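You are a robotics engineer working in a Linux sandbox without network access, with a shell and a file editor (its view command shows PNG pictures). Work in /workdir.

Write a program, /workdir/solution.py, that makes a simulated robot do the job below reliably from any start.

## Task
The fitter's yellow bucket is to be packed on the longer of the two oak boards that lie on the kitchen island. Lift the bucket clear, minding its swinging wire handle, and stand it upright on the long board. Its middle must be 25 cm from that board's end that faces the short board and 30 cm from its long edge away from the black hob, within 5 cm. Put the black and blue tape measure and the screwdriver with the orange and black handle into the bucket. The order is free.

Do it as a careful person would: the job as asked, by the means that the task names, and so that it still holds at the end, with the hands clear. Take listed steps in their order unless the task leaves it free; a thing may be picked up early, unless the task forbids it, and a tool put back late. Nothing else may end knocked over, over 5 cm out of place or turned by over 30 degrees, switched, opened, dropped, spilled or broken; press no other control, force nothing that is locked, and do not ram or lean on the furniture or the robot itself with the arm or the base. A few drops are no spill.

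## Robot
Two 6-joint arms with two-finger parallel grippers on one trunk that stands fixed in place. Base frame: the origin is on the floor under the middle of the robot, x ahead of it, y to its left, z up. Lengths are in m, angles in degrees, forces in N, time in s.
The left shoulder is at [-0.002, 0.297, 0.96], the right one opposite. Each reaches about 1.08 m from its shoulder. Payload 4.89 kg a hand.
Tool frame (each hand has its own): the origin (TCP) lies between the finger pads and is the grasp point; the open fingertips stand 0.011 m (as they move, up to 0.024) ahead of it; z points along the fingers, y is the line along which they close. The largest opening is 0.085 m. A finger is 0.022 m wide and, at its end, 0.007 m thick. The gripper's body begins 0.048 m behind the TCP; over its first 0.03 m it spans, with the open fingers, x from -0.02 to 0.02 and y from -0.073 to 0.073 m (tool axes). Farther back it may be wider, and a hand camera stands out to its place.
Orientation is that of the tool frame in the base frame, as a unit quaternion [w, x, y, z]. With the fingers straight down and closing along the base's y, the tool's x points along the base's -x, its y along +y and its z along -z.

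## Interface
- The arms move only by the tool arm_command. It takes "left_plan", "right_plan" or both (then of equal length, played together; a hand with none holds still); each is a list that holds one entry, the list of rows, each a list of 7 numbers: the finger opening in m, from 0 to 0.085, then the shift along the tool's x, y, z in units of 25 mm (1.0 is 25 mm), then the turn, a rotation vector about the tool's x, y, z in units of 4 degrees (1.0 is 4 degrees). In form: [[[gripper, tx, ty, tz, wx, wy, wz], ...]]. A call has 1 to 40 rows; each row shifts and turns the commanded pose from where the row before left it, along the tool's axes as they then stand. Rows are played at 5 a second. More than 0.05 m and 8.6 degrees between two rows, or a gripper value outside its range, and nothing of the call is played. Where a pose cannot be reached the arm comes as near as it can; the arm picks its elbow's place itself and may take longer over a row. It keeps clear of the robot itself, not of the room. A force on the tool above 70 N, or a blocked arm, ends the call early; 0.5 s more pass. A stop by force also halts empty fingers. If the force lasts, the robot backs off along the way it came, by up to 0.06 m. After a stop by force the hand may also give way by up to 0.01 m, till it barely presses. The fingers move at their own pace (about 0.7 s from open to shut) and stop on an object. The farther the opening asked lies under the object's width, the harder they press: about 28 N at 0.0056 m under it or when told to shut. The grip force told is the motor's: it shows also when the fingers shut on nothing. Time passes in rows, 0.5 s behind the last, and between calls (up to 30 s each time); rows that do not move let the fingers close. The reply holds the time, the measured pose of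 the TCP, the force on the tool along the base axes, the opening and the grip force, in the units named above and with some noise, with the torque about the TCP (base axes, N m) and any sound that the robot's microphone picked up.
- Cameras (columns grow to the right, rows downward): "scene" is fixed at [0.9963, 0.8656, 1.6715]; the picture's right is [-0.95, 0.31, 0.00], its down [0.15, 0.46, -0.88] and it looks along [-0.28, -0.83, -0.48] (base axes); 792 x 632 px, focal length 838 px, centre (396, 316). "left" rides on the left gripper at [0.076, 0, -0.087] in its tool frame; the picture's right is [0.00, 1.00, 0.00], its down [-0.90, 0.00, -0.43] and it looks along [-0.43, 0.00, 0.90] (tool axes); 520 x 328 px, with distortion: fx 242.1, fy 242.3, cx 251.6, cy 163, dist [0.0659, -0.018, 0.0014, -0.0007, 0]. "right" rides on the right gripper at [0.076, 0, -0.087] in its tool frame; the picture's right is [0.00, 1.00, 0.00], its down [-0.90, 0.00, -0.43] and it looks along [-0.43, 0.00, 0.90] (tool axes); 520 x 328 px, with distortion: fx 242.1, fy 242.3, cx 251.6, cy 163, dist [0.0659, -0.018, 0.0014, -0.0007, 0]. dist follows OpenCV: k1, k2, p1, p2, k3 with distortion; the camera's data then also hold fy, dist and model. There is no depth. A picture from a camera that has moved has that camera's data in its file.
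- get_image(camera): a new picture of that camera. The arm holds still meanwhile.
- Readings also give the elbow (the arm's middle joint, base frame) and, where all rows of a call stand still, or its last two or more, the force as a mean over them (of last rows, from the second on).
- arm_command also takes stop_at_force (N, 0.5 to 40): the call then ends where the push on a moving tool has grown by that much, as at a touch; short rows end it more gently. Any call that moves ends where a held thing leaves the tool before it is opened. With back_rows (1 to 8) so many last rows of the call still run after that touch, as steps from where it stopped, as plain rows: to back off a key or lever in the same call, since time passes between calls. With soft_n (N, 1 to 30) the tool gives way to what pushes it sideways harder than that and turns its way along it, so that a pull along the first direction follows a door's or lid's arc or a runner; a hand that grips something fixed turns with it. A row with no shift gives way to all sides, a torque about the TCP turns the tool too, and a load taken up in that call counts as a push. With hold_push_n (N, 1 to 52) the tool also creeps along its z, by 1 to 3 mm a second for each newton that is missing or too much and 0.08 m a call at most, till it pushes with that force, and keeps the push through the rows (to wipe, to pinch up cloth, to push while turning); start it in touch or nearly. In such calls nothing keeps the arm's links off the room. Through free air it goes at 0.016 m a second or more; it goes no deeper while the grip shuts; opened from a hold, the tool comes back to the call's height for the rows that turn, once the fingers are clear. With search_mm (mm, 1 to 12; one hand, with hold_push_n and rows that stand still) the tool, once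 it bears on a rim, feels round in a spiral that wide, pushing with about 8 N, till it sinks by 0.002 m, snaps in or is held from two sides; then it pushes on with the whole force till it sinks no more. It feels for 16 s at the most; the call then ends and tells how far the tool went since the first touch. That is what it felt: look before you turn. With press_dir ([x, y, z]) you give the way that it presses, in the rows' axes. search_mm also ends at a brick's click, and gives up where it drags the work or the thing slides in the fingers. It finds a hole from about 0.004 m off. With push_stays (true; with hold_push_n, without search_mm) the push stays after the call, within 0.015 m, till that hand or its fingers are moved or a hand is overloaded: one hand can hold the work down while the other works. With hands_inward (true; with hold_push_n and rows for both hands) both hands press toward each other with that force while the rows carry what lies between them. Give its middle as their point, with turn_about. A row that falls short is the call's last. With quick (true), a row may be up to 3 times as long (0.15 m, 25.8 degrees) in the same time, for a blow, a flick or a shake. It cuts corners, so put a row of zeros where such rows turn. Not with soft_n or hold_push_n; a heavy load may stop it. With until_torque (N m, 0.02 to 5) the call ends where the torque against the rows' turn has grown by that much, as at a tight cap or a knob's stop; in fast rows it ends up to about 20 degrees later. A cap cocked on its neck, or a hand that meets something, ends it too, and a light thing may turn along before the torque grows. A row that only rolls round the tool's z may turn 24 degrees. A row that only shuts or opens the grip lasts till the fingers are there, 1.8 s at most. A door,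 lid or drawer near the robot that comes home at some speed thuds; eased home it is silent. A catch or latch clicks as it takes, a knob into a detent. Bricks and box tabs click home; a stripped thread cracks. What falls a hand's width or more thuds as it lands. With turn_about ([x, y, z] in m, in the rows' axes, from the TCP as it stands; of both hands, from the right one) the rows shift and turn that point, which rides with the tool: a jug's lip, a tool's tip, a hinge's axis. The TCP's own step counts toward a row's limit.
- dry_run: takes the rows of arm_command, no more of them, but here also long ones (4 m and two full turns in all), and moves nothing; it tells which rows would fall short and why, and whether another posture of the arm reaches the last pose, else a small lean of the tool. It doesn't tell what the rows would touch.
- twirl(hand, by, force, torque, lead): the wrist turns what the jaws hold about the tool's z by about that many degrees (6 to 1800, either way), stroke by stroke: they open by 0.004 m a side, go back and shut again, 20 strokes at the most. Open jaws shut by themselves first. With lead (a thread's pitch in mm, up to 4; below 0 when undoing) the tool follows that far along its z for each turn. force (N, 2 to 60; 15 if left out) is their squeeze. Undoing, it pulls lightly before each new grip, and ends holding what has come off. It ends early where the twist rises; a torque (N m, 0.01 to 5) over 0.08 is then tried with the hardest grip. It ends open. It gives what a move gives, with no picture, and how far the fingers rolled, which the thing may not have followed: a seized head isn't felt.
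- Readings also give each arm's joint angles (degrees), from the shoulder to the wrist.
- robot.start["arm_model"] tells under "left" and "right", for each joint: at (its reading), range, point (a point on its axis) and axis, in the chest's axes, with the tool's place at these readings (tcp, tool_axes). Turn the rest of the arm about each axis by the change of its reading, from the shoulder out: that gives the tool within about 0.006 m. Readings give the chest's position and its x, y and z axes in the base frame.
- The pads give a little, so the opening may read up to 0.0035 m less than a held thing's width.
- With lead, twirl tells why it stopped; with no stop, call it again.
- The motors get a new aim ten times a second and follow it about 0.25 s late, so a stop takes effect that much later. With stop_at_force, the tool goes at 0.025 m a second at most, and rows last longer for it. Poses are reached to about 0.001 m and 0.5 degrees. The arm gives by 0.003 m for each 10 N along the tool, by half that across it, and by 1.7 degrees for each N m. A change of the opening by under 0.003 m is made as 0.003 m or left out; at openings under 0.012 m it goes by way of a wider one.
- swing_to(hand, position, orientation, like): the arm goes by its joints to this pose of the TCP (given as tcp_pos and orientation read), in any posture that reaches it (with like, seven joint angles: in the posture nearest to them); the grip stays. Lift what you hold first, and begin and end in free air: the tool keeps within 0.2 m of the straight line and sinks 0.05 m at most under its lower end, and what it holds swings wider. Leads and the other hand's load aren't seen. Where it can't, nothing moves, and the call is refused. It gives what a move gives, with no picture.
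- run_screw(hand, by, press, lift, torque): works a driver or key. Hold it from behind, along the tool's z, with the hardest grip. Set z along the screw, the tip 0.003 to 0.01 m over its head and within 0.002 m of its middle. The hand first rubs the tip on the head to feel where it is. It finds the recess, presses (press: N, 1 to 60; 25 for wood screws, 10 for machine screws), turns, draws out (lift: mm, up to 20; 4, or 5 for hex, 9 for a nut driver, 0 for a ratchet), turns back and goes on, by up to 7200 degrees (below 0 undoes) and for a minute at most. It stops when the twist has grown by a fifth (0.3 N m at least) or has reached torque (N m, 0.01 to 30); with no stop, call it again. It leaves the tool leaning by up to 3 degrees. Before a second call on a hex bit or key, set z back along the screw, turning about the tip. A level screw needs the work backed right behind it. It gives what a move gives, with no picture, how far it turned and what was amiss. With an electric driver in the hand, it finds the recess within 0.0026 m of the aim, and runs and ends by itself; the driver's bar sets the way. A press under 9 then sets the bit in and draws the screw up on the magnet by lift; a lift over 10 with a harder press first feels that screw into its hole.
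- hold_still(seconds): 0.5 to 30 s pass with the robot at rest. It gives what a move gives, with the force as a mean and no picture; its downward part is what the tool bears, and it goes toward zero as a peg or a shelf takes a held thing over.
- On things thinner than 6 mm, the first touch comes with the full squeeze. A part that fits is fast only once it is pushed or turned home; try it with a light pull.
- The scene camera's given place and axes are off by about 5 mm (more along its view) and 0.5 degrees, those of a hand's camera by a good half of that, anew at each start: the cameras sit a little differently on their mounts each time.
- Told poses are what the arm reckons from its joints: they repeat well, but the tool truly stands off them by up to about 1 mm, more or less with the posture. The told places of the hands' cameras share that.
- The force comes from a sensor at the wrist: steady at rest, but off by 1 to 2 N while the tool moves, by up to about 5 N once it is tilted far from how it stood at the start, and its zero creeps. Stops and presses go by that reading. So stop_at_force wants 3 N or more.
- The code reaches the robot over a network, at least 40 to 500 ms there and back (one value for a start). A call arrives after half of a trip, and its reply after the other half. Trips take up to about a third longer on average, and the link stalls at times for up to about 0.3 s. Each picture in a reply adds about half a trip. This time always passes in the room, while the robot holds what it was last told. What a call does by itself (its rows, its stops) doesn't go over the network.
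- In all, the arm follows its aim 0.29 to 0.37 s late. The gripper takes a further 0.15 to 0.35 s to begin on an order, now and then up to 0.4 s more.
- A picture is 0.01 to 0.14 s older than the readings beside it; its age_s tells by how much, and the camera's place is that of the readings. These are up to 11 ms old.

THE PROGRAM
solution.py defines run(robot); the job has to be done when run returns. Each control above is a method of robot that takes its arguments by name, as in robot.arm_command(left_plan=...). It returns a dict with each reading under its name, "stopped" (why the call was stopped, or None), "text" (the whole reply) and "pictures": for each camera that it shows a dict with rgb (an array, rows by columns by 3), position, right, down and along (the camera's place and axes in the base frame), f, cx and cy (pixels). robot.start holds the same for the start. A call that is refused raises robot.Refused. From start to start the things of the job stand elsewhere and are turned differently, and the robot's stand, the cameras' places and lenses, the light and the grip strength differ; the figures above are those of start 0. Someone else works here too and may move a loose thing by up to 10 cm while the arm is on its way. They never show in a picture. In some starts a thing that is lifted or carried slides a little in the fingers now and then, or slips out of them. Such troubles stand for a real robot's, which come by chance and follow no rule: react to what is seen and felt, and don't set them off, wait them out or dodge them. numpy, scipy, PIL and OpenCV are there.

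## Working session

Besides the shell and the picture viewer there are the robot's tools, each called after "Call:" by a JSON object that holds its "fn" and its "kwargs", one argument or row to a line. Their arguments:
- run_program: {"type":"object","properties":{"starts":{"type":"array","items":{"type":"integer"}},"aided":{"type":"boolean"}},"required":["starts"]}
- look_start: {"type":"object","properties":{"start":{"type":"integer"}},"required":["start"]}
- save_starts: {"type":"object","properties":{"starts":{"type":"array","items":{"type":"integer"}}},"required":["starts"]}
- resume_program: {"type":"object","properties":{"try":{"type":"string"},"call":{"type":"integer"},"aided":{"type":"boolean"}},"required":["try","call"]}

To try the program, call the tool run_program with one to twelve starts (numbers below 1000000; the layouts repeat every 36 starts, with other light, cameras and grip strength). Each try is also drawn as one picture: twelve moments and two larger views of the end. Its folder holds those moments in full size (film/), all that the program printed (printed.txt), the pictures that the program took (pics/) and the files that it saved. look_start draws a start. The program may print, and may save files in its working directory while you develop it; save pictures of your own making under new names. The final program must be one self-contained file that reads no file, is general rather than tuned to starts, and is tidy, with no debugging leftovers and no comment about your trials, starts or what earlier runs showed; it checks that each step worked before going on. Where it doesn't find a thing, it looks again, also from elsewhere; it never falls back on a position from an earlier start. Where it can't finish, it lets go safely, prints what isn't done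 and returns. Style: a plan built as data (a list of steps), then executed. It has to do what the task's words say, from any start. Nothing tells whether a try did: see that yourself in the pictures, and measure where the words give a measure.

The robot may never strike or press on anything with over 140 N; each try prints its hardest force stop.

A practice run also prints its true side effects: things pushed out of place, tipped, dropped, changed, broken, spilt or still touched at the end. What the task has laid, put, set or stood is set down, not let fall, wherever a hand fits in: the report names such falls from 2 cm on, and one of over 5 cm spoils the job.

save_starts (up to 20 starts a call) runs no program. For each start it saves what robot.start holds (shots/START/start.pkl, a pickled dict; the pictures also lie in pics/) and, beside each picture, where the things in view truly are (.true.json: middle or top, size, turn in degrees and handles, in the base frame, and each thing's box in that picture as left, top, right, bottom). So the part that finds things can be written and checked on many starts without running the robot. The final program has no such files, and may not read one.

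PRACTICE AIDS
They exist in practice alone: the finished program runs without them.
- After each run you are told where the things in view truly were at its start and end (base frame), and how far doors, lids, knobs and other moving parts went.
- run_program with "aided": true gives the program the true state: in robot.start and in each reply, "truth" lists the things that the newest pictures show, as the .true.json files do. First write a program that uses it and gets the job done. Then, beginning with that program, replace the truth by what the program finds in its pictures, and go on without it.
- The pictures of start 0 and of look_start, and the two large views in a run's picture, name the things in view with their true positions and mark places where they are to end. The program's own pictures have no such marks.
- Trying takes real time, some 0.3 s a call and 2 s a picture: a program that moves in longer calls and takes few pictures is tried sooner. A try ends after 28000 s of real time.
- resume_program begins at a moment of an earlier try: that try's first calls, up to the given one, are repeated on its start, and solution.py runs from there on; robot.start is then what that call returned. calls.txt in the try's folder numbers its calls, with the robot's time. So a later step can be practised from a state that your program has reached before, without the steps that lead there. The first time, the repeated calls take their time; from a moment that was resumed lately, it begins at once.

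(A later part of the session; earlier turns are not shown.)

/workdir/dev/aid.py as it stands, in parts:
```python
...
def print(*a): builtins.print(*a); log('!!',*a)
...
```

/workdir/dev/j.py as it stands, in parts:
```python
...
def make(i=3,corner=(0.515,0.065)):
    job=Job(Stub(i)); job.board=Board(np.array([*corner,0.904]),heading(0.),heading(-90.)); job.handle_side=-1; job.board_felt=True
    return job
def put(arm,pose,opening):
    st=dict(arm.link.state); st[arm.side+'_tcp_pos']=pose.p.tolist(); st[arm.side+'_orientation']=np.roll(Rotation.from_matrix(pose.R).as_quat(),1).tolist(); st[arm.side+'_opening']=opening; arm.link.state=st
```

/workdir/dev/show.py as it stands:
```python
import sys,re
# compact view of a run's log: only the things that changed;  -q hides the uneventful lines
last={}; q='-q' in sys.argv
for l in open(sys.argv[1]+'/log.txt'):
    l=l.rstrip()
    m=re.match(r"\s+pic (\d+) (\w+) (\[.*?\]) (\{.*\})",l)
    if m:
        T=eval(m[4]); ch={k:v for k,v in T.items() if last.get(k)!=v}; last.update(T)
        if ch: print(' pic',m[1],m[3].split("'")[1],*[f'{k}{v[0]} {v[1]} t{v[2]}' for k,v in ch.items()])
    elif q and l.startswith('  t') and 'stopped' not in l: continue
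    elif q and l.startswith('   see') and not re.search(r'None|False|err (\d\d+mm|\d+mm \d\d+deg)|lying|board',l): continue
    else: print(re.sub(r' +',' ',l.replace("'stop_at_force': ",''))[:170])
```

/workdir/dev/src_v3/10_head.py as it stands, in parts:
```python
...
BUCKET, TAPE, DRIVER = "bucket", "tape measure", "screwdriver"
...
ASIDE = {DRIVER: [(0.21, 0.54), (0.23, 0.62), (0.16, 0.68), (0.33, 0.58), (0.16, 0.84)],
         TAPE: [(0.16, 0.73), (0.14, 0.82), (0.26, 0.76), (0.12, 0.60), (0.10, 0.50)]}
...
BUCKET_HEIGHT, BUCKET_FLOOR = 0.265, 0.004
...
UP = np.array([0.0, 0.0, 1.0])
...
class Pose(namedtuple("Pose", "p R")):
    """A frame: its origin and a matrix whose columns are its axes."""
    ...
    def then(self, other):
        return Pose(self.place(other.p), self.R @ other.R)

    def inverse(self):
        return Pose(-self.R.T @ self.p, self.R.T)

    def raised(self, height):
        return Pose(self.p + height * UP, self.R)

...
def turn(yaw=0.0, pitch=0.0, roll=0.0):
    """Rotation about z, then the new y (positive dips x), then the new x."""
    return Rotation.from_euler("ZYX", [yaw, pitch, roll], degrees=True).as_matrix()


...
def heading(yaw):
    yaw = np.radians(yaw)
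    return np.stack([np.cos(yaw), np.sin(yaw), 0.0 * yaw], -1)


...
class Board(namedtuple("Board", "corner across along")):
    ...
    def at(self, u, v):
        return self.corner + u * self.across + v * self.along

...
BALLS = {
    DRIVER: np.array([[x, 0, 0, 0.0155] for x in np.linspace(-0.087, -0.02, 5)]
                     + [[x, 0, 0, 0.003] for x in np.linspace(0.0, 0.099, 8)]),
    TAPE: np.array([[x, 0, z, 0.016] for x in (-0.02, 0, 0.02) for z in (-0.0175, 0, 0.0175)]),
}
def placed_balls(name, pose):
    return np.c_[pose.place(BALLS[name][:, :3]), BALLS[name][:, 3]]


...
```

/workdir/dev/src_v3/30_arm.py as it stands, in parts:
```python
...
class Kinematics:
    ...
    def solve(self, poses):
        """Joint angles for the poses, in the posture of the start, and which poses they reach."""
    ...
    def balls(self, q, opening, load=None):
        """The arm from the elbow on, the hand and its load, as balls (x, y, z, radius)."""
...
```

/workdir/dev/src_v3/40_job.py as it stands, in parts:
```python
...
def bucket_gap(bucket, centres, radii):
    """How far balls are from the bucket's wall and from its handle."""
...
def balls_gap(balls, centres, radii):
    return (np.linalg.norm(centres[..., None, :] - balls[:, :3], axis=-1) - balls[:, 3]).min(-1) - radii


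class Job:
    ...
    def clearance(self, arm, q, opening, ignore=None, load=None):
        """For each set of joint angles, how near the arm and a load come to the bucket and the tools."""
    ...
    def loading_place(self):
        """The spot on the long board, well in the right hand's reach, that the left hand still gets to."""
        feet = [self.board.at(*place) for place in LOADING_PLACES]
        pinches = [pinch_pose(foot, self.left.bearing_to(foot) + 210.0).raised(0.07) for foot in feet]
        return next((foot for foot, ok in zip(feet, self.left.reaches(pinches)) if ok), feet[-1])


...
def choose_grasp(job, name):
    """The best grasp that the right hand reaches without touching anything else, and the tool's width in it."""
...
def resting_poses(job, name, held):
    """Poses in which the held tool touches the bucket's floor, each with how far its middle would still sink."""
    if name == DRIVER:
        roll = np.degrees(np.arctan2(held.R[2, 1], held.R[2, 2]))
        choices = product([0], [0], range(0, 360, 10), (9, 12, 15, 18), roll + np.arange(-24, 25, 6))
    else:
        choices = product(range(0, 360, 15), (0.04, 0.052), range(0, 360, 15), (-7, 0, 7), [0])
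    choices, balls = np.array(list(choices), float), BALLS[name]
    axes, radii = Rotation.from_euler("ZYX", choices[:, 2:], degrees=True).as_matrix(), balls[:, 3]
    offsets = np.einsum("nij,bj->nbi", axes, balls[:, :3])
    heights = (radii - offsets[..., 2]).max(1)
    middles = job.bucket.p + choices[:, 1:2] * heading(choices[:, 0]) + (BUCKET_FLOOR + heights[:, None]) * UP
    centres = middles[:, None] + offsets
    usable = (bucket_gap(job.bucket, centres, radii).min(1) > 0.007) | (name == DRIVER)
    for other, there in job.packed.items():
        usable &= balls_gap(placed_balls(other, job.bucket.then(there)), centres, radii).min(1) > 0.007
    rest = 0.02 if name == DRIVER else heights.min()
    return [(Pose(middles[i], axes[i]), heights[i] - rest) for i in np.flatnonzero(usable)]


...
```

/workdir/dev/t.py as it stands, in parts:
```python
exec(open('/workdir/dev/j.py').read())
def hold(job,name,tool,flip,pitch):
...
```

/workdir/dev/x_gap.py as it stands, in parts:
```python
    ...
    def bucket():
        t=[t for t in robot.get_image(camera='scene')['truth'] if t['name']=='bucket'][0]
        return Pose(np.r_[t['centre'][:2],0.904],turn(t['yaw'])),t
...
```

```bash
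cd /workdir && python3 dev/show.py runs/019_start11 -q | cut -c1-150 | head -220
```

```text
== free the hands 0.0
== find the boards 0.0
 pic 0 locate_board bucket[0.8, 0.34, 1.036] 0.0 t0 tape m[0.801, -0.034, 0.937] -69.0 t1 cross [0.611, -0.006, 0.919] -75.0 t0
 see board [0.5153 0.0753 0.89 ] 0.5 (np.float64(0.393802262756492), np.float64(0.05788158208109346)) (np.float64(0.26206562366891417), np.float64(0.1
== feel the board's height 7.5
 t 19.7 right [0.7393, -0.323, 0.9138] F [-0.4, -0.2, 1.7] w 0.0852 {4} stopped in row 9 (right hand): the force on the tool changed by as much as was
 see board [0.5094 0.0652 0.9028] 0.5 (np.float64(0.393802262756492), np.float64(0.05788158208109346)) (np.float64(0.26294092188544455), np.float64(0.
== find the bucket 22.1
== find the tools 30.0
== set the tape measure aside 30.0
 t 61.5 right [0.668, -0.6606, 0.9621] F [-0.6, -0.4, -1.9] w 0.032 {4} stopped in row 11 (right hand): the force on the tool changed by as much as wa
 pic 5 lay_aside tape m[0.675, -0.664, 0.937] 159.0 t1
== set the screwdriver aside 66.8
 NEAR EDGE 0.083 6
 NEAR EDGE 0.083 48
 t 92.6 right [0.6054, -0.0009, 0.9812] F [-0.4, 0.0, 0.2] w 0.0 {} stopped in row 9 (right hand): the held thing left the tool; the commanded pose is
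!! Could not set the screwdriver aside: the screwdriver has slipped out of the right hand.
== free the hands 93.7
== find the bucket 93.7
 pic 8 view cross [0.603, -0.023, 0.919] -85.0 t22
== find the tools 102.7
== set the screwdriver aside 116.1
 NEAR EDGE 0.083 6
 NEAR EDGE 0.083 46
 t 145.8 right [0.6901, -0.5146, 0.9305] F [-0.7, -0.3, 0.1] w 0.0332 {4} stopped in row 11 (right hand): the force on the tool changed by as much as 
 pic 13 lay_aside cross [0.724, -0.476, 0.919] 49.0 t22
== lift the bucket to the long board's near corner 151.2
 t 183.7 left [0.5405, -0.1399, 1.1451] F [-0.5, -0.3, 0.9] w 0.0096 {10} stopped in row 13 (left hand): the force on the tool changed by as much as w
 t 186.5 left [0.5403, -0.1396, 1.1446] F [-1.0, 0.1, -0.2] w 0.008 {10} stopped in row 5 (left hand): the force on the tool changed by as much as was
 pic 16 view bucket[0.662, -0.191, 1.036] 14.0 t0
== put the screwdriver into the bucket 201.0
 WAY screwdriver z 0.969 at 233 gap [0.015] under 0.0 up 0.4
 pic 19 lower_into_bucket cross [0.659, -0.195, 1.228] 48.0 t30
 HELD screwdriver [-2. -3. 1.] tilt 30 16
 pic 20 view cross [0.659, -0.189, 0.931] 51.0 t16
== put the tape measure into the bucket 259.1
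 WAY tape measure z 0.976 at 313 gap [0.014] under 0.006 up 0.4
 t 277.8 right [0.6838, -0.667, 1.1637] F [-0.1, -0.1, 0.3] w 0.0 {} stopped in row 8 (right hand): the held thing left the tool; the commanded pose i
!! Could not put the tape measure into the bucket: the tape measure has slipped out of the right hand.
== free the hands 278.9
== find the bucket 278.9
 pic 23 view tape m[0.715, -0.657, 0.937] 113.0 t1
== find the tools 285.6
== put the tape measure into the bucket 294.7
 WAY tape measure z 0.976 at 313 gap [0.015] under 0.006 up 0.4
 t 313.4 right [0.7185, -0.6651, 1.2037] F [-0.6, -0.5, -1.0] w 0.0 {} stopped in row 10 (right hand): the held thing left the tool; the commanded pos
!! Could not put the tape measure into the bucket: the tape measure has slipped out of the right hand.
== free the hands 314.5
== find the bucket 314.5
 pic 28 view tape m[0.749, -0.663, 0.937] 95.0 t1
== find the tools 321.5
== put the tape measure into the bucket 330.7
 WAY tape measure z 0.979 at 314 gap [0.016] under 0.009 up 0.4
 pic 33 lower_into_bucket tape m[0.695, -0.219, 1.241] -60.0 t11
 HELD tape measure [-1. -1. -2.] tilt 11 10
 t 371.9 right [0.6896, -0.2186, 1.0048] F [0.0, -0.5, -1.9] w 0.032 {5} stopped in row 21 (right hand): the force on the tool changed by as much as w
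 WAY tape measure z 0.979 at 314 gap [0.016] under 0.009 up 0.4
 pic 34 lower_into_bucket tape m[0.688, -0.218, 1.242] -60.0 t11 cross [0.66, -0.189, 0.93] 51.0 t21
 HELD tape measure [-1. -1. -2.] tilt 11 10
 t 393.7 right [0.691, -0.219, 1.0037] F [0.1, -0.9, -1.2] w 0.032 {5} stopped in row 21 (right hand): the force on the tool changed by as much as was
 WAY tape measure z 0.979 at 314 gap [0.016] under 0.009 up 0.4
 pic 35 lower_into_bucket tape m[0.689, -0.218, 1.231] -60.0 t11 cross [0.66, -0.19, 0.93] 51.0 t23
 HELD tape measure [ -0. -1. -14.] tilt 11 10
 t 415.0 right [0.689, -0.2178, 1.016] F [-0.6, -1.0, -1.2] w 0.032 {5} stopped in row 18 (right hand): the force on the tool changed by as much as wa
 WAY tape measure z 0.979 at 314 gap [0.016] under 0.009 up 0.4
 pic 36 lower_into_bucket tape m[0.688, -0.218, 1.221] -60.0 t11 cross [0.66, -0.19, 0.93] 51.0 t25
 HELD tape measure [ -0. -2. -24.] tilt 11 10
 t 435.6 right [0.6898, -0.2175, 1.0265] F [-0.2, 0.2, -2.0] w 0.032 {5} stopped in row 16 (right hand): the force on the tool changed by as much as w
!! Could not put the tape measure into the bucket: the tape measure did not get down into the bucket.
== free the hands 441.4
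 t 451.9 right [0.6828, -0.6666, 0.9883] F [-0.3, -0.4, -1.7] w 0.032 {5} stopped in row 7 (right hand): the force on the tool changed by as much as w
== find the bucket 457.2
 pic 37 view tape m[0.672, -0.663, 0.937] -22.0 t1 cross [0.66, -0.19, 0.93] 51.0 t26
== find the tools 462.4
== put the tape measure into the bucket 471.5
 WAY tape measure z 0.978 at 314 gap [0.017] under 0.009 up 0.4
 pic 42 lower_into_bucket tape m[0.697, -0.219, 1.248] -61.0 t10 cross [0.66, -0.19, 0.93] 51.0 t26
 HELD tape measure [-0. -0. 2.] tilt 10 10
 t 511.6 right [0.6896, -0.2185, 0.9996] F [0.5, -0.8, -0.9] w 0.032 {4} stopped in row 4 (right hand): the force on the tool changed by as much as wa
 WAY tape measure z 0.978 at 314 gap [0.017] under 0.009 up 0.4
 pic 43 lower_into_bucket bucket[0.661, -0.191, 1.036] 14.0 t0 tape m[0.687, -0.216, 1.245] -60.0 t10 cross [0.66, -0.19, 0.93] 51.0 t28
 HELD tape measure [-1. -0. 2.] tilt 10 10
 t 534.2 right [0.6895, -0.2173, 0.9996] F [0.5, -0.4, -1.0] w 0.032 {5} stopped in row 21 (right hand): the force on the tool changed by as much as w
 WAY tape measure z 0.978 at 314 gap [0.017] under 0.009 up 0.4
 pic 44 lower_into_bucket tape m[0.688, -0.217, 1.246] -60.0 t10 cross [0.661, -0.19, 0.93] 51.0 t29
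 HELD tape measure [-1. -1. 1.] tilt 10 10
 t 557.8 right [0.6901, -0.2175, 0.9993] F [0.5, 0.1, -1.9] w 0.032 {4} stopped in row 4 (right hand): the force on the tool changed by as much as was
 WAY tape measure z 0.978 at 314 gap [0.017] under 0.009 up 0.4
 pic 45 lower_into_bucket tape m[0.688, -0.216, 1.245] -60.0 t10
 HELD tape measure [-0. -0. 1.] tilt 10 10
 t 579.8 right [0.6897, -0.2184, 1.0026] F [0.3, 0.2, -1.9] w 0.032 {5} stopped in row 21 (right hand): the force on the tool changed by as much as wa
!! Could not put the tape measure into the bucket: the tape measure did not get down into the bucket.
== free the hands 585.8
 t 593.9 right [0.6849, -0.6659, 1.012] F [-0.1, -0.6, 0.4] w 0.0 {} stopped in row 36 (right hand): the held thing left the tool; the commanded pose 
!! Could not free the hands: the tape measure has slipped out of the right hand.
== free the hands 595.0
== find the bucket 595.0
 pic 46 view tape m[0.659, -0.665, 0.937] -33.0 t1 cross [0.661, -0.19, 0.93] 51.0 t30
== find the tools 602.6
== put the tape measure into the bucket 611.7
 WAY tape measure z 0.978 at 314 gap [0.016] under 0.009 up 0.4
 pic 51 lower_into_bucket tape m[0.697, -0.219, 1.246] -60.0 t10 cross [0.661, -0.19, 0.93] 51.0 t30
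 HELD tape measure [-0. -1. 1.] tilt 10 10
 t 651.8 right [0.6899, -0.218, 0.9997] F [0.1, -0.4, -1.0] w 0.032 {4} stopped in row 3 (right hand): the force on the tool changed by as much as was
 WAY tape measure z 0.978 at 314 gap [0.016] under 0.009 up 0.4
 pic 52 lower_into_bucket tape m[0.688, -0.217, 1.246] -60.0 t11 cross [0.661, -0.19, 0.929] 51.0 t32
 HELD tape measure [-1. -0. 2.] tilt 11 11
 t 675.4 right [0.6894, -0.219, 0.9997] F [0.5, -0.1, -2.1] w 0.032 {4} stopped in row 4 (right hand): the force on the tool changed by as much as was
 WAY tape measure z 0.978 at 314 gap [0.016] under 0.009 up 0.4
 pic 53 lower_into_bucket tape m[0.687, -0.217, 1.246] -60.0 t10 cross [0.661, -0.191, 0.929] 51.0 t34
 HELD tape measure [-0. -0. 1.] tilt 10 11
 t 697.5 right [0.688, -0.2182, 1.0003] F [0.2, 0.4, -1.6] w 0.032 {5} stopped in row 21 (right hand): the force on the tool changed by as much as was
 WAY tape measure z 0.978 at 314 gap [0.016] under 0.009 up 0.4
 pic 54 lower_into_bucket tape m[0.688, -0.217, 1.246] -60.0 t10
 HELD tape measure [-0. -1. 1.] tilt 10 11
 t 720.9 right [0.6906, -0.2183, 0.999] F [0.2, -0.9, -1.6] w 0.032 {4} stopped in row 4 (right hand): the force on the tool changed by as much as was
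!! Could not put the tape measure into the bucket: the tape measure did not get down into the bucket.
== free the hands 727.2
 t 731.4 right [0.6842, -0.5967, 1.2729] F [0.2, 0.4, 0.0] w 0.0 {} stopped in row 18 (right hand): the held thing left the tool; the commanded pose i
!! Could not free the hands: the tape measure has slipped out of the right hand.
== free the hands 732.4
== find the bucket 732.4
 pic 55 view tape m[0.853, -0.56, 0.92] -107.0 t90 cross [0.661, -0.191, 0.929] 51.0 t37
== find the tools 738.6
 see 56 tape measure [ 0.837 -0.557 0.936] 77 err 16mm 4deg [1. 1. 1. 0.96 0.42]
== put the tape measure into the bucket 746.7
 see 58 tape measure [ 0.855 -0.559 0.919] 73 lying err 2mm 0deg [1. 1. 1. 0.89 0.42]
 see 59 tape measure [ 0.855 -0.557 0.919] 75 lying err 4mm 2deg [1.06 0.98 1. 0.93 0.34]
 see 60 tape measure [ 0.852 -0.557 0.919] 79 lying err 4mm 6deg [0.81 0.8 0.67 0.85 0.19]
!! Could not put the tape measure into the bucket: the tape measure has to be stood up first.
== free the hands 765.7
 t 776.0 right [0.6728, -0.6618, 0.9257] F [0.3, 0.8, -2.1] w 0.0672 {4} stopped in row 10 (right hand): the force on the tool changed by as much as w
== find the bucket 781.4
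 pic 61 view tape m[0.673, -0.663, 0.92] 157.0 t90
== find the tools 786.6
 see 62 tape measure [ 0.673 -0.664 0.919] -22 lying err 1mm 1deg [1.08 1. 1. 0.91 0.44]
== set the tape measure aside 795.7
 see 64 tape measure [ 0.675 -0.659 0.919] -23 lying err 5mm 0deg [1.08 1. 1. 0.95 0.42]
 see 65 tape measure [ 0.675 -0.658 0.919] -25 lying err 5mm 2deg [1.03 0.97 0.72 0.91 0.3 ]
 pic 66 lay_aside tape m[0.676, -0.664, 0.937] 139.0 t1
== put the tape measure into the bucket 827.4
 WAY tape measure z 0.978 at 328 gap [0.014] under 0.009 up 0.8
 t 846.1 right [0.6823, -0.6683, 1.1287] F [0.2, 0.2, 0.0] w 0.0 {} stopped in row 7 (right hand): the held thing left the tool; the commanded pose is
!! Could not put the tape measure into the bucket: the tape measure has slipped out of the right hand.
== free the hands 847.2
== find the bucket 847.2
 pic 69 view tape m[0.704, -0.671, 0.937] 114.0 t1 cross [0.661, -0.191, 0.929] 51.0 t38
== find the tools 854.0
== put the tape measure into the bucket 863.1
 WAY tape measure z 0.981 at 328 gap [0.016] under 0.012 up 0.8
 pic 74 lower_into_bucket tape m[0.705, -0.212, 1.248] 134.0 t13
 HELD tape measure [-0. -2. 1.] tilt 13 13
 t 903.9 right [0.6958, -0.2118, 0.9986] F [0.3, -0.2, -1.9] w 0.032 {4} stopped in row 5 (right hand): the force on the tool changed by as much as wa
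 WAY tape measure z 0.981 at 328 gap [0.016] under 0.012 up 0.4
 pic 75 lower_into_bucket tape m[0.694, -0.21, 1.245] 134.0 t10 cross [0.662, -0.191, 0.928] 51.0 t41
 HELD tape measure [ 0. -1. 1.] tilt 10 10
 t 927.3 right [0.6969, -0.2115, 1.0023] F [1.0, 0.4, -1.3] w 0.032 {4} stopped in row 4 (right hand): the force on the tool changed by as much as was
 WAY tape measure z 0.981 at 328 gap [0.016] under 0.012 up 0.4
 pic 76 lower_into_bucket tape m[0.694, -0.211, 1.24] 135.0 t11 cross [0.661, -0.191, 0.928] 51.0 t41
 HELD tape measure [ 0. -2. -4.] tilt 11 10
 t 949.2 right [0.6953, -0.2121, 1.0031] F [0.2, 0.0, -2.6] w 0.032 {5} stopped in row 21 (right hand): the force on the tool changed by as much as wa
 WAY tape measure z 0.981 at 328 gap [0.016] under 0.012 up 0.4
 pic 77 lower_into_bucket tape m[0.693, -0.211, 1.241] 134.0 t11 cross [0.661, -0.191, 0.928] 51.0 t42
 HELD tape measure [-0. -2. -4.] tilt 11 10
 t 971.3 right [0.696, -0.2126, 1.0027] F [0.9, 0.4, -2.0] w 0.032 {5} stopped in row 21 (right hand): the force on the tool changed by as much as was
!! Could not put the tape measure into the bucket: the tape measure did not get down into the bucket.
== free the hands 977.3
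 t 992.2 right [0.6671, -0.6601, 0.9775] F [0.4, 0.2, -1.2] w 0.032 {4} stopped in row 4 (right hand): the force on the tool changed by as much as was
== find the bucket 997.6
 pic 78 view tape m[0.675, -0.664, 0.937] -22.0 t1
== find the tools 1009.0
== put the tape measure into the bucket 1018.1
 WAY tape measure z 0.969 at 139 gap [0.009] under 0.003 up 0.4
 t 1036.6 right [0.6845, -0.6679, 1.1634] F [0.2, 0.2, -0.6] w 0.0 {} stopped in row 8 (right hand): the held thing left the tool; the commanded pose 
!! Could not put the tape measure into the bucket: the tape measure has slipped out of the right hand.
== free the hands 1037.7
== find the bucket 1037.7
 pic 83 view tape m[0.716, -0.688, 0.937] -17.0 t1
== find the tools 1044.7
== put the tape measure into the bucket 1053.8
 WAY tape measure z 0.969 at 140 gap [0.009] under 0.003 up 0.4
 pic 88 lower_into_bucket tape m[0.632, -0.168, 1.241] 30.0 t7
 HELD tape measure [-0. -1. -3.] tilt 7 6
 t 1097.1 right [0.6331, -0.1626, 0.9712] F [1.8, 0.3, -2.4] w 0.032 {4} stopped in row 10 (right hand): the force on the tool changed by as much as w
 pic 89 view tape m[0.626, -0.167, 0.941] 30.0 t1
== lift the bucket to its place 1108.6
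 t 1130.2 right [0.6893, -0.1372, 1.1444] F [0.6, 0.3, -3.5] w 0.0068 {10} stopped in row 13 (right hand): the force on the tool changed by as much as
 t 1132.8 right [0.6888, -0.1371, 1.1445] F [0.8, 0.9, -3.7] w 0.0064 {10} stopped in row 5 (right hand): the force on the tool changed by as much as 
 pic 92 view bucket[0.809, -0.189, 1.036] 10.0 t0 tape m[0.788, -0.171, 0.941] 38.0 t1 cross [0.811, -0.192, 0.926] 48.0 t52
== look the job over 1143.5
== free the hands 1145.9
== draw the hands back 1145.9
!! The packed bucket stands at its place.
```

```bash
cd /workdir && grep -n "see \(20\|21\|33\|34\|37\|38\) " runs/019_start11/log.txt | cut -c1-170; grep -n "see .* screwdriver" runs/019_start11/log.txt | cut -c1-150 | sed -n 8,30p; ls runs/019_start11 | head -5; cat dev/mont.py; cat dev/j.py
```

```text
92:   see 20 bucket [ 0.668 -0.188  0.903] 20 -1 err 6mm 6deg
93:   see 20 screwdriver [ 0.659 -0.186  0.941] 51  err 3mm 1deg [1.08 1.   1.   1.01 2.42 0.84]
96:   see 21 tape measure [ 0.677 -0.665  0.936] -21  err 2mm 0deg [1.08 1.   1.   1.   0.2 ]
146:   see 33 bucket [ 0.659 -0.187  0.903] 20 -1 err 5mm 6deg
152:   see 34 bucket [ 0.659 -0.187  0.903] 20 -1 err 5mm 6deg
173:   see 37 bucket [ 0.659 -0.191  0.903] 20 -1 err 3mm 6deg
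176:   see 38 tape measure [ 0.671 -0.663  0.936] -21  err 1mm 1deg [1.08 1.   1.   1.   0.07]
77:   see 17 screwdriver [ 0.724 -0.474  0.918] 50  err 2mm 1deg [1.07 0.99 1.   0.89 2.9  0.56]
80:   see 18 screwdriver [ 0.725 -0.473  0.918] 50  err 3mm 1deg [1.07 0.99 0.89 1.02 2.85 0.55]
93:   see 20 screwdriver [ 0.659 -0.186  0.941] 51  err 3mm 1deg [1.08 1.   1.   1.01 2.42 0.84]
114:   see 25 screwdriver [ 0.659 -0.186  0.941] 52  err 3mm 1deg [1.08 1.   1.   1.01 2.4  0.75]
135:   see 30 screwdriver [ 0.659 -0.186  0.941] 52  err 3mm 1deg [1.08 1.   1.   1.   2.48 0.86]
179:   see 39 screwdriver [ 0.66  -0.187  0.941] 52  err 3mm 1deg [1.08 1.   1.   1.05 2.37 0.85]
227:   see 48 screwdriver [ 0.66  -0.187  0.941] 52  err 3mm 1deg [1.08 1.   1.   1.09 2.32 0.92]
276:   see 57 screwdriver [ 0.66  -0.188  0.941] 52  err 3mm 2deg [1.02 1.   1.   1.05 2.47 0.16]
299:   see 63 screwdriver [ 0.66  -0.188  0.941] 52  err 3mm 2deg [1.08 1.   1.   1.04 2.44 0.84]
332:   see 71 screwdriver [ 0.66  -0.188  0.941] 52  err 4mm 2deg [1.03 1.   1.   1.06 2.3  0.17]
379:   see 80 screwdriver [ 0.66  -0.188  0.941] 52  err 3mm 1deg [ 0.83  1.    1.    1.02  2.38 -0.06]
400:   see 85 screwdriver [ 0.66  -0.188  0.941] 52  err 3mm 1deg [1.08 1.   1.   1.04 2.37 1.03]
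437:   see 93 screwdriver [ 0.804 -0.19   0.941] 49  err 7mm 0deg [1.06 0.98 1.   1.11 2.44 0.25]
calls.txt
film
film.png
log.txt
pics
import sys,pickle,cv2,numpy as np
out,cols,sc=sys.argv[1],int(sys.argv[2]),float(sys.argv[3])
ims=[]
for f in sys.argv[4:]:
    im=(lambda d:d.get('pic',d))(pickle.load(open(f,'rb')))['rgb'][...,::-1] if f.endswith('pkl') else cv2.imread(f)
    im=cv2.resize(im,None,fx=sc,fy=sc,interpolation=cv2.INTER_CUBIC if sc>1 else cv2.INTER_AREA)
    cv2.putText(im,'/'.join(f.split('/')[-3:]).replace('/pics','')[-34:],(4,14),0,0.45,(255,0,255),1)
    ims.append(im)
h=max(i.shape[0] for i in ims); w=max(i.shape[1] for i in ims)
ims=[cv2.copyMakeBorder(i,0,h-i.shape[0],0,w-i.shape[1],0) for i in ims]
while len(ims)%cols: ims.append(ims[0]*0)
cv2.imwrite(out,np.vstack([np.hstack(ims[i:i+cols]) for i in range(0,len(ims),cols)]))
import sys,pickle,glob,time
DBG={}
for f in ('10_head','20_vision','30_arm','40_job','50_plan'): exec(open(f'/workdir/dev/src/{f}.py').read())
class Stub:
    def __init__(s,i=3): s.start=pickle.load(open(f'/workdir/shots/{i}/start.pkl','rb'))
def make(i=3,corner=(0.515,0.065)):
    job=Job(Stub(i)); job.board=Board(np.array([*corner,0.904]),heading(0.),heading(-90.)); job.handle_side=-1; job.board_felt=True
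    return job
def put(arm,pose,opening):
    st=dict(arm.link.state); st[arm.side+'_tcp_pos']=pose.p.tolist(); st[arm.side+'_orientation']=np.roll(Rotation.from_matrix(pose.R).as_quat(),1).tolist(); st[arm.side+'_opening']=opening; arm.link.state=st
```

```bash
cd /workdir && python3 dev/show.py runs/019_start7 -q | cut -c1-135 | head -220
```

```text
== free the hands 0.0
== find the boards 0.0
 pic 0 locate_board bucket[0.85, 0.29, 1.036] 0.0 t0 tape m[0.803, -0.168, 0.937] 66.0 t1 cross [0.664, -0.249, 0.919] 114.0 t0
 see board [0.5661 0.0143 0.902 ] -0.5 (np.float64(0.3260823609614971), np.float64(0.031936897540111295)) (np.float64(0.256147031430844
== feel the board's height 7.6
 t 20.6 right [0.6819, -0.4867, 0.9147] F [-1.2, 0.3, 1.7] w 0.0853 {4} stopped in row 12 (right hand): the force on the tool changed b
 see board [0.5661 0.0123 0.9037] -0.5 (np.float64(0.3260823609614971), np.float64(0.031936897540111295)) (np.float64(0.256591635406332
== find the bucket 23.0
== find the tools 30.8
== set the tape measure aside 30.8
 t 61.5 right [0.7126, -0.7152, 0.9697] F [-0.6, 0.3, 0.1] w 0.0321 {4} stopped in row 8 (right hand): the force on the tool changed by
 pic 5 lay_aside tape m[0.719, -0.718, 0.937] -24.0 t1
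== set the screwdriver aside 67.2
 t 93.2 right [0.7323, -0.5703, 0.9312] F [-0.8, 0.0, 1.5] w 0.0336 {4} stopped in row 10 (right hand): the force on the tool changed b
 pic 8 lay_aside cross [0.77, -0.532, 0.919] 45.0 t0
== lift the bucket to the long board's near corner 98.8
 t 127.7 left [0.6148, -0.0882, 1.1761] F [0.2, 0.2, 0.7] w 0.0099 {} stopped in row 30 (left hand): the held thing left the tool; the 
!! Could not lift the bucket to the long board's near corner: the bucket was halted on its way.
== free the hands 128.9
 t 131.5 left [0.6149, -0.0883, 1.1654] F [-0.3, 0.2, 0.2] w 0.0099 {10} stopped in row 9 (left hand): the force on the tool changed by
 t 134.5 left [0.6144, -0.0882, 1.1654] F [-0.2, -0.7, 0.3] w 0.0099 {10} stopped in row 5 (left hand): the force on the tool changed b
== find the bucket 139.5
 pic 11 view bucket[0.747, -0.12, 1.036] 28.0 t0
== find the tools 149.5
== lift the bucket to the long board's near corner 157.6
 t 189.8 left [0.5884, -0.1773, 1.1342] F [-1.0, -0.2, -1.5] w 0.016 {10} stopped in row 17 (left hand): the force on the tool changed 
 t 192.6 left [0.5881, -0.1771, 1.1344] F [-1.0, 0.0, -1.0] w 0.016 {10} stopped in row 4 (left hand): the force on the tool changed by
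 pic 16 view bucket[0.72, -0.203, 1.036] 29.0 t0
== put the screwdriver into the bucket 209.8
 WAY screwdriver z 0.971 at 203 gap [0.015] under -0.0 up 0.4
 t 231.0 right [0.7329, -0.5674, 1.0694] F [-0.2, 0.8, -0.3] w 0.0 {} stopped in row 6 (right hand): the held thing left the tool; the 
!! Could not put the screwdriver into the bucket: the screwdriver has slipped out of the right hand.
== free the hands 232.2
== find the bucket 232.2
 pic 19 view cross [0.757, -0.531, 0.919] 37.0 t0
== find the tools 242.3
== put the screwdriver into the bucket 250.2
 WAY screwdriver z 0.97 at 213 gap [0.015] under -0.0 up 0.4
 t 270.6 right [0.7146, -0.5609, 1.1185] F [-0.4, 0.3, 0.2] w 0.0 {} stopped in row 8 (right hand): the held thing left the tool; the c
!! Could not put the screwdriver into the bucket: the screwdriver has slipped out of the right hand.
== free the hands 271.8
== find the bucket 271.8
 pic 24 view cross [0.74, -0.533, 0.919] 38.0 t0
== find the tools 281.9
== put the screwdriver into the bucket 289.9
 t 306.9 right [0.697, -0.5639, 0.982] F [-0.2, 0.5, -0.1] w 0.0 {} stopped in row 6 (right hand): the held thing left the tool; the co
!! Could not put the screwdriver into the bucket: the screwdriver has slipped out of the right hand.
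== free the hands 308.2
== find the bucket 308.2
 pic 29 view cross [0.733, -0.533, 0.919] 39.0 t0
== find the tools 318.3
== put the screwdriver into the bucket 326.0
 WAY screwdriver z 0.97 at 213 gap [0.016] under 0.0 up 0.4
 t 346.4 right [0.6925, -0.5636, 1.1122] F [-0.2, 0.4, 0.5] w 0.0 {} stopped in row 7 (right hand): the held thing left the tool; the c
!! Could not put the screwdriver into the bucket: the screwdriver has slipped out of the right hand.
== free the hands 347.7
== find the bucket 347.7
 pic 34 view cross [0.697, -0.49, 0.916] 12.0 t101
== find the tools 358.0
== put the screwdriver into the bucket 365.8
 NEAR EDGE 0.08 6
 WAY screwdriver z 0.971 at 203 gap [0.016] under 0.0 up 0.4
 NEAR EDGE 0.08 28
 pic 39 lower_into_bucket cross [0.719, -0.214, 1.226] 16.0 t106
 HELD screwdriver [-2. -4. -2.] tilt 106 17
 pic 40 view bucket[0.721, -0.203, 1.036] 29.0 t0 cross [0.719, -0.205, 0.926] 18.0 t108
== put the tape measure into the bucket 426.0
 t 442.8 right [0.7259, -0.7235, 1.0127] F [-0.1, 0.8, -0.9] w 0.0 {} stopped in row 5 (right hand): the held thing left the tool; the 
!! Could not put the tape measure into the bucket: the tape measure has slipped out of the right hand.
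== free the hands 444.0
== find the bucket 444.0
 pic 43 view tape m[0.719, -0.721, 0.937] -23.0 t1
== find the tools 452.0
== put the tape measure into the bucket 462.2
 WAY tape measure z 0.973 at 109 gap [0.01] under 0.006 up 1.2
 t 481.6 right [0.7255, -0.7256, 1.1243] F [-0.1, 1.1, -0.3] w 0.0 {} stopped in row 7 (right hand): the held thing left the tool; the 
!! Could not put the tape measure into the bucket: the tape measure has slipped out of the right hand.
== free the hands 482.8
== find the bucket 482.8
 pic 48 view tape m[0.687, -0.748, 0.92] 34.0 t90
== find the tools 490.4
 see 49 tape measure [ 0.687 -0.752 0.92 ] 31 lying err 4mm 3deg [1. 1. 1. 0.82 0.42]
== set the tape measure aside 500.5
 see 51 tape measure [ 0.689 -0.748 0.92 ] 36 lying err 2mm 2deg [1.07 0.99 1. 0.92 0.34]
 see 52 tape measure [ 0.688 -0.747 0.92 ] 40 lying err 2mm 6deg [1. 1. 0.67 0.94 0.21]
 t 521.1 right [0.6956, -0.7392, 0.9762] F [0.8, -0.2, 1.1] w 0.022 {} stopped in row 6 (right hand): the held thing left the tool; the
!! Could not set the tape measure aside: the tape measure has slipped out of the right hand.
== free the hands 522.3
== find the bucket 522.3
 pic 53 view tape m[0.691, -0.744, 0.92] 31.0 t90
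== find the tools 530.5
 see 54 tape measure [ 0.691 -0.748 0.92 ] 30 lying err 4mm 1deg [1.08 1. 1. 0.81 0.43]
== set the tape measure aside 541.2
 see 56 tape measure [ 0.694 -0.744 0.92 ] 33 lying err 3mm 2deg [1.08 1. 1. 0.93 0.34]
 see 57 tape measure [ 0.693 -0.743 0.92 ] 36 lying err 2mm 5deg [1.01 1. 0.68 0.95 0.22]
 t 568.6 right [0.7162, -0.7178, 0.9268] F [1.1, -0.6, -0.1] w 0.0676 {4} stopped in row 10 (right hand): the force on the tool changed
 pic 58 lay_aside tape m[0.718, -0.719, 0.92] -26.0 t90
 see 58 tape measure [ 0.72 -0.721 0.92 ] -24 lying err 3mm 2deg [1.08 1. 1. 0.89 0.38]
== put the tape measure into the bucket 574.0
 see 59 tape measure [ 0.721 -0.717 0.92 ] -26 lying err 3mm 0deg [1.08 1. 1. 0.83 0.39]
 see 60 tape measure [ 0.72 -0.717 0.92 ] -34 lying err 3mm 8deg [1. 0.99 0.68 0.93 0.26]
!! Could not put the tape measure into the bucket: the tape measure has to be stood up first.
== free the hands 589.5
 t 592.1 right [0.7203, -0.7187, 0.9792] F [0.0, 0.2, -0.4] w 0.0211 {} stopped in row 8 (right hand): the held thing left the tool; th
!! Could not free the hands: the tape measure has slipped out of the right hand.
== free the hands 593.3
== find the bucket 593.3
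 pic 61 view tape m[0.718, -0.722, 0.92] -23.0 t90
== find the tools 601.2
 see 62 tape measure [ 0.719 -0.725 0.92 ] -22 lying err 3mm 1deg [1.08 1. 1. 0.83 0.46]
== set the tape measure aside 611.5
 see 64 tape measure [ 0.721 -0.72 0.92 ] -24 lying err 4mm 1deg [1.08 1. 1. 0.85 0.38]
 see 65 tape measure [ 0.721 -0.72 0.92 ] -30 lying err 3mm 7deg [1.01 0.99 0.69 0.93 0.28]
 t 629.6 right [0.7184, -0.7239, 0.9763] F [-0.6, -0.1, 0.0] w 0.0612 {} stopped in row 6 (right hand): the held thing left the tool; t
!! Could not set the tape measure aside: the tape measure has slipped out of the right hand.
== free the hands 630.9
== find the bucket 630.9
 pic 66 view tape m[0.723, -0.719, 0.92] -35.0 t90
== find the tools 638.8
 see 67 tape measure [ 0.723 -0.723 0.92 ] -35 lying err 4mm 0deg [1.08 1. 1. 0.78 0.41]
== set the tape measure aside 648.9
 see 69 tape measure [ 0.726 -0.718 0.92 ] -36 lying err 3mm 1deg [1.08 1. 1. 0.86 0.39]
 see 70 tape measure [ 0.725 -0.718 0.92 ] -43 lying err 3mm 8deg [1.01 1. 0.68 0.94 0.28]
 t 667.0 right [0.7229, -0.7202, 0.9743] F [-0.1, -0.7, 0.6] w 0.0603 {} stopped in row 6 (right hand): the held thing left the tool; t
!! Could not set the tape measure aside: the tape measure has slipped out of the right hand.
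== free the hands 668.2
== find the bucket 668.2
 pic 71 view tape m[0.724, -0.719, 0.92] -36.0 t90
== find the tools 676.4
 see 72 tape measure [ 0.724 -0.722 0.92 ] -35 lying err 3mm 1deg [1.08 1. 1. 0.78 0.4 ]
== set the tape measure aside 686.5
 see 74 tape measure [ 0.727 -0.717 0.92 ] -37 lying err 3mm 1deg [1.08 1. 1. 0.84 0.4 ]
 see 75 tape measure [ 0.726 -0.717 0.92 ] -43 lying err 3mm 7deg [1.02 1. 0.69 0.94 0.28]
 pic 76 lay_aside tape m[0.719, -0.719, 0.937] -25.0 t1
== put the tape measure into the bucket 719.4
 WAY tape measure z 0.973 at 109 gap [0.01] under 0.006 up 1.2
 t 741.6 right [0.7265, -0.724, 1.1868] F [0.6, 1.0, -0.4] w 0.0 {} stopped in row 9 (right hand): the held thing left the tool; the co
!! Could not put the tape measure into the bucket: the tape measure has slipped out of the right hand.
== free the hands 742.8
== find the bucket 742.8
 pic 79 view tape m[0.772, -0.742, 0.937] -3.0 t1
== find the tools 750.1
== put the tape measure into the bucket 760.3
 WAY tape measure z 0.973 at 108 gap [0.009] under 0.006 up 1.2
 t 785.4 right [0.7635, -0.7405, 1.2227] F [0.2, -0.1, 0.4] w 0.0 {} stopped in row 11 (right hand): the held thing left the tool; the 
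!! Could not put the tape measure into the bucket: the tape measure has slipped out of the right hand.
== free the hands 786.6
== find the bucket 786.6
 pic 84 view tape m[0.813, -0.773, 0.937] -1.0 t1
== find the tools 799.7
== put the tape measure into the bucket 810.3
 WAY tape measure z 0.984 at 284 gap [0.016] under 0.015 up 1.2
 pic 89 lower_into_bucket tape m[0.732, -0.236, 1.247] -135.0 t18
 HELD tape measure [ 1. 1. -3.] tilt 18 19
 pic 90 view tape m[0.718, -0.247, 0.941] -133.0 t1
== lift the bucket to its place 876.4
 see 91 bucket [ 0.715 -0.212 0.904] 30 -1 err 11mm 1deg
 t 899.6 right [0.7363, -0.2133, 1.1562] F [-1.1, 0.7, 0.9] w 0.0092 {10} stopped in row 10 (right hand): the force on the tool changed
 t 902.5 right [0.7364, -0.213, 1.1562] F [-1.0, 0.8, 1.0] w 0.0092 {10} stopped in row 5 (right hand): the force on the tool changed b
 pic 93 view bucket[0.866, -0.249, 1.036] 21.0 t0 tape m[0.865, -0.296, 0.941] -142.0 t0 cross [0.864, -0.25, 0.926] 10.0 t108
== look the job over 913.5
== free the hands 916.1
== draw the hands back 916.1
!! The packed bucket stands at its place.
```

```bash
cd /workdir && cat > dev/t4.py <<'EOF'
exec(open('/workdir/dev/j.py').read())
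FLAT=np.array([1,1,0,1.])
for corner in ((0.515,0.065),(0.565,0.015),(0.565,0.065),(0.515,-0.035)):
  job=make(3,corner); arm=job.right
  job.bucket=Pose(job.loading_place(),turn(15)); print(corner,job.bucket.p.round(3))
  tool=Pose(job.board.at(*ASIDE[TAPE][0])+0.0335*UP,turn(-22)); job.tools={TAPE:tool}
  g,w=choose_grasp(job,TAPE); put(arm,g,0.032); arm.holding=TAPE; arm.in_hand=g.inverse().then(tool)
  ch=np.array(list(product(range(0,360,10),(0.04,0.052,0.062),range(0,360,10),(-7,0,7),[0])),float); balls=BALLS[TAPE]
  axes=Rotation.from_euler("ZYX",ch[:,2:],degrees=True).as_matrix(); radii=balls[:,3]
  off=np.einsum("nij,bj->nbi",axes,balls[:,:3]); h=(radii-off[...,2]).max(1)
  mid=job.bucket.p+ch[:,1:2]*heading(ch[:,0])+(BUCKET_FLOOR+h[:,None])*UP; cen=mid[:,None]+off
  wall=bucket_gap(job.bucket,cen,radii).min(1)
  for short in (0.006,0.012):
    hands=[Pose(m,a).then(arm.in_hand.inverse()).raised(short) for m,a in zip(mid,axes)]
    q,ok=arm.model.solve(hands); gap=job.clearance(arm,q,0.045)
    for dy in (0,18,35,51,70,90):
      d=placed_balls(DRIVER,Pose(job.bucket.p+0.025*UP,turn(dy)))
      room=balls_gap(d*FLAT,cen*FLAT[:3],radii).min(1)
      out=[]
      for need in (0.007,0.014,0.02,0.026):
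        m=ok&(wall>0.005)&(room>need)
        if m.any(): i=np.argmax(np.where(m,gap,-1)); out.append(f'{gap[i]*1e3:3.0f}@{ch[i,0]:3.0f},{ch[i,1]*1e3:.0f},{ch[i,2]:3.0f},{ch[i,3]:2.0f}')
      print('  short',short,'driver',dy,out)
EOF
time python3 dev/t4.py
```

```text
(0.515, 0.065) [ 0.665 -0.185  0.904]
  short 0.006 driver 0 ['  8@240,52, 20, 7', '  4@250,52, 20, 7', ' -1@100,52,340, 0', ' -3@270,62, 40, 7']
  short 0.006 driver 18 [' 11@140,52,  0, 7', '  4@130,52,  0, 7', ' -1@120,52,  0, 0', ' -3@100,62,330, 7']
  short 0.006 driver 35 [' 13@140,40, 10, 7', '  7@130,52,350, 7', ' -1@130,52, 10, 0', ' -3@130,62,  0, 7']
  short 0.006 driver 51 [' 13@150,40, 20, 7', ' 11@150,52, 10, 7', ' -1@150,52, 30, 0', ' -3@150,62, 20, 7']
  short 0.006 driver 70 [' 13@170,40, 40, 7', ' 11@170,52, 30, 7', ' -1@170,52, 50, 0', ' -3@160,62, 30, 7']
  short 0.006 driver 90 [' 13@190,40, 60, 7', ' 11@190,52, 50, 7', ' -1@180,52, 60, 0', ' -3@180,62, 50, 7']
  short 0.012 driver 0 [' 11@260,40, 30, 7', '  9@260,52, 40, 7', '  0@ 90,52,330, 0', ' -3@ 90,62,320, 7']
  short 0.012 driver 18 [' 12@120,40,350, 7', '  9@120,52,340, 7', '  0@120,52,  0, 0', ' -3@100,62,330, 7']
  short 0.012 driver 35 [' 14@140,40, 10, 7', ' 11@130,52,350, 7', '  0@130,52, 10, 0', ' -3@130,62,  0, 7']
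  short 0.012 driver 51 [' 14@150,40, 20, 7', ' 11@150,52, 10, 7', '  0@150,52, 30, 0', ' -3@150,62, 20, 7']
  short 0.012 driver 70 [' 14@170,40, 40, 7', ' 11@170,52, 30, 7', '  0@170,52, 50, 0', ' -3@160,62, 30, 7']
  short 0.012 driver 90 [' 14@190,40, 60, 7', ' 11@190,52, 50, 7', '  0@180,52, 60, 0', ' -3@180,62, 50, 7']
(0.565, 0.015) [ 0.715 -0.205  0.904]
  short 0.006 driver 0 ['  8@260,40, 20, 7', '  4@110,52,340, 7', ' -1@ 90,52,330, 0', ' -3@ 90,62,320, 7']
  short 0.006 driver 18 [' 11@140,52,  0, 7', '  5@120,52,340, 7', ' -1@120,52,  0, 0', ' -3@100,62,330, 7']
  short 0.006 driver 35 [' 13@140,40, 10, 7', '  9@130,52,350, 7', ' -1@130,52, 10, 0', ' -3@130,62,  0, 7']
  short 0.006 driver 51 [' 13@150,40, 20, 7', ' 11@150,52, 10, 7', ' -1@150,52, 30, 0', ' -3@150,62, 20, 7']
  short 0.006 driver 70 [' 13@170,40, 40, 7', ' 11@170,52, 30, 7', ' -1@170,52, 50, 0', ' -3@160,62, 30, 7']
  short 0.006 driver 90 [' 13@180,40, 50, 7', ' 11@190,52, 50, 7', ' -1@180,52, 60, 0', ' -3@180,62, 50, 7']
  short 0.012 driver 0 [' 12@260,40, 30, 7', '  9@260,52, 40, 7', '  0@ 90,52,330, 0', ' -3@ 90,62,320, 7']
  short 0.012 driver 18 [' 14@120,40,350, 7', ' 11@120,52,340, 7', '  0@120,52,  0, 0', ' -3@100,62,330, 7']
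  short 0.012 driver 35 [' 14@140,40, 10, 7', ' 11@130,52,350, 7', '  0@130,52, 10, 0', ' -3@130,62,  0, 7']
  short 0.012 driver 51 [' 14@150,40, 20, 7', ' 11@150,52, 10, 7', '  0@150,52, 30, 0', ' -3@150,62, 20, 7']
  short 0.012 driver 70 [' 14@170,40, 40, 7', ' 11@170,52, 30, 7', '  0@170,52, 50, 0', ' -3@160,62, 30, 7']
  short 0.012 driver 90 [' 14@190,40, 60, 7', ' 11@190,52, 50, 7', '  0@180,52, 60, 0', ' -3@180,62, 50, 7']
(0.565, 0.065) [ 0.715 -0.185  0.904]
  short 0.006 driver 0 ['  9@240,52, 20, 7', '  4@110,52,340, 7', ' -1@ 90,52,330, 0', ' -3@ 90,62,320, 7']
  short 0.006 driver 18 [' 11@140,52,  0, 7', '  4@130,52,  0, 7', ' -1@120,52,  0, 0', ' -3@100,62,330, 7']
  short 0.006 driver 35 [' 13@140,40, 10, 7', '  8@130,52,350, 7', ' -1@130,52, 10, 0', ' -3@130,62,  0, 7']
  short 0.006 driver 51 [' 13@150,40, 20, 7', ' 11@150,52, 10, 7', ' -1@150,52, 30, 0', ' -3@150,62, 20, 7']
  short 0.006 driver 70 [' 13@170,40, 40, 7', ' 11@170,52, 30, 7', ' -1@170,52, 50, 0', ' -3@160,62, 30, 7']
  short 0.006 driver 90 [' 13@180,40, 50, 7', ' 11@190,52, 50, 7', ' -1@180,52, 60, 0', ' -3@180,62, 50, 7']
  short 0.012 driver 0 [' 13@260,40, 30, 7', ' 10@260,52, 40, 7', '  0@ 90,52,330, 0', ' -3@ 90,62,320, 7']
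  short 0.012 driver 18 [' 14@120,40,350, 7', ' 10@120,52,340, 7', '  0@120,52,  0, 0', ' -3@100,62,330, 7']
  short 0.012 driver 35 [' 14@140,40, 10, 7', ' 11@130,52,350, 7', '  0@130,52, 10, 0', ' -3@130,62,  0, 7']
  short 0.012 driver 51 [' 14@150,40, 20, 7', ' 11@150,52, 10, 7', '  0@150,52, 30, 0', ' -3@150,62, 20, 7']
  short 0.012 driver 70 [' 14@170,40, 40, 7', ' 11@170,52, 30, 7', '  0@170,52, 50, 0', ' -3@160,62, 30, 7']
  short 0.012 driver 90 [' 14@190,40, 60, 7', ' 11@190,52, 50, 7', '  0@180,52, 60, 0', ' -3@180,62, 50, 7']
(0.515, -0.035) [ 0.665 -0.255  0.904]
  short 0.006 driver 0 ['  6@100,40,350, 0', '  4@110,52,340, 7', ' -1@ 90,52,330, 0', ' -3@ 90,62,320, 7']
  short 0.006 driver 18 [' 11@140,52,  0, 7', '  5@120,52,340, 7', ' -1@120,52,  0, 0', ' -3@100,62,330, 7']
  short 0.006 driver 35 [' 13@140,40, 10, 7', '  9@130,52,350, 7', ' -1@130,52, 10, 0', ' -3@130,62,  0, 7']
  short 0.006 driver 51 [' 13@150,40, 20, 7', ' 11@150,52, 10, 7', ' -1@150,52, 30, 0', ' -3@150,62, 20, 7']
  short 0.006 driver 70 [' 13@170,40, 40, 7', ' 11@170,52, 30, 7', ' -1@170,52, 50, 0', ' -3@160,62, 30, 7']
  short 0.006 driver 90 [' 13@180,40, 50, 7', ' 11@190,52, 50, 7', ' -1@180,52, 50, 0', ' -3@180,62, 50, 7']
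  short 0.012 driver 0 [' 11@240,52, 20, 7', '  7@260,52, 40, 7', '  0@ 90,52,330, 0', ' -3@ 90,62,320, 7']
  short 0.012 driver 18 [' 14@120,40,350, 7', ' 11@120,52,340, 7', '  0@120,52,  0, 0', ' -3@100,62,330, 7']
  short 0.012 driver 35 [' 14@140,40, 10, 7', ' 11@130,52,350, 7', '  0@130,52, 10, 0', ' -3@130,62,  0, 7']
  short 0.012 driver 51 [' 14@150,40, 20, 7', ' 11@150,52, 10, 7', '  0@150,52, 30, 0', ' -3@150,62, 20, 7']
  short 0.012 driver 70 [' 14@170,40, 40, 7', ' 11@170,52, 30, 7', '  0@170,52, 50, 0', ' -3@160,62, 30, 7']
  short 0.012 driver 90 [' 14@190,40, 60, 7', ' 11@190,52, 50, 7', '  0@180,52, 60, 0', ' -3@ 40,62,270, 7']
real	0m8.078s
user	0m7.585s
sys	0m0.546s
```

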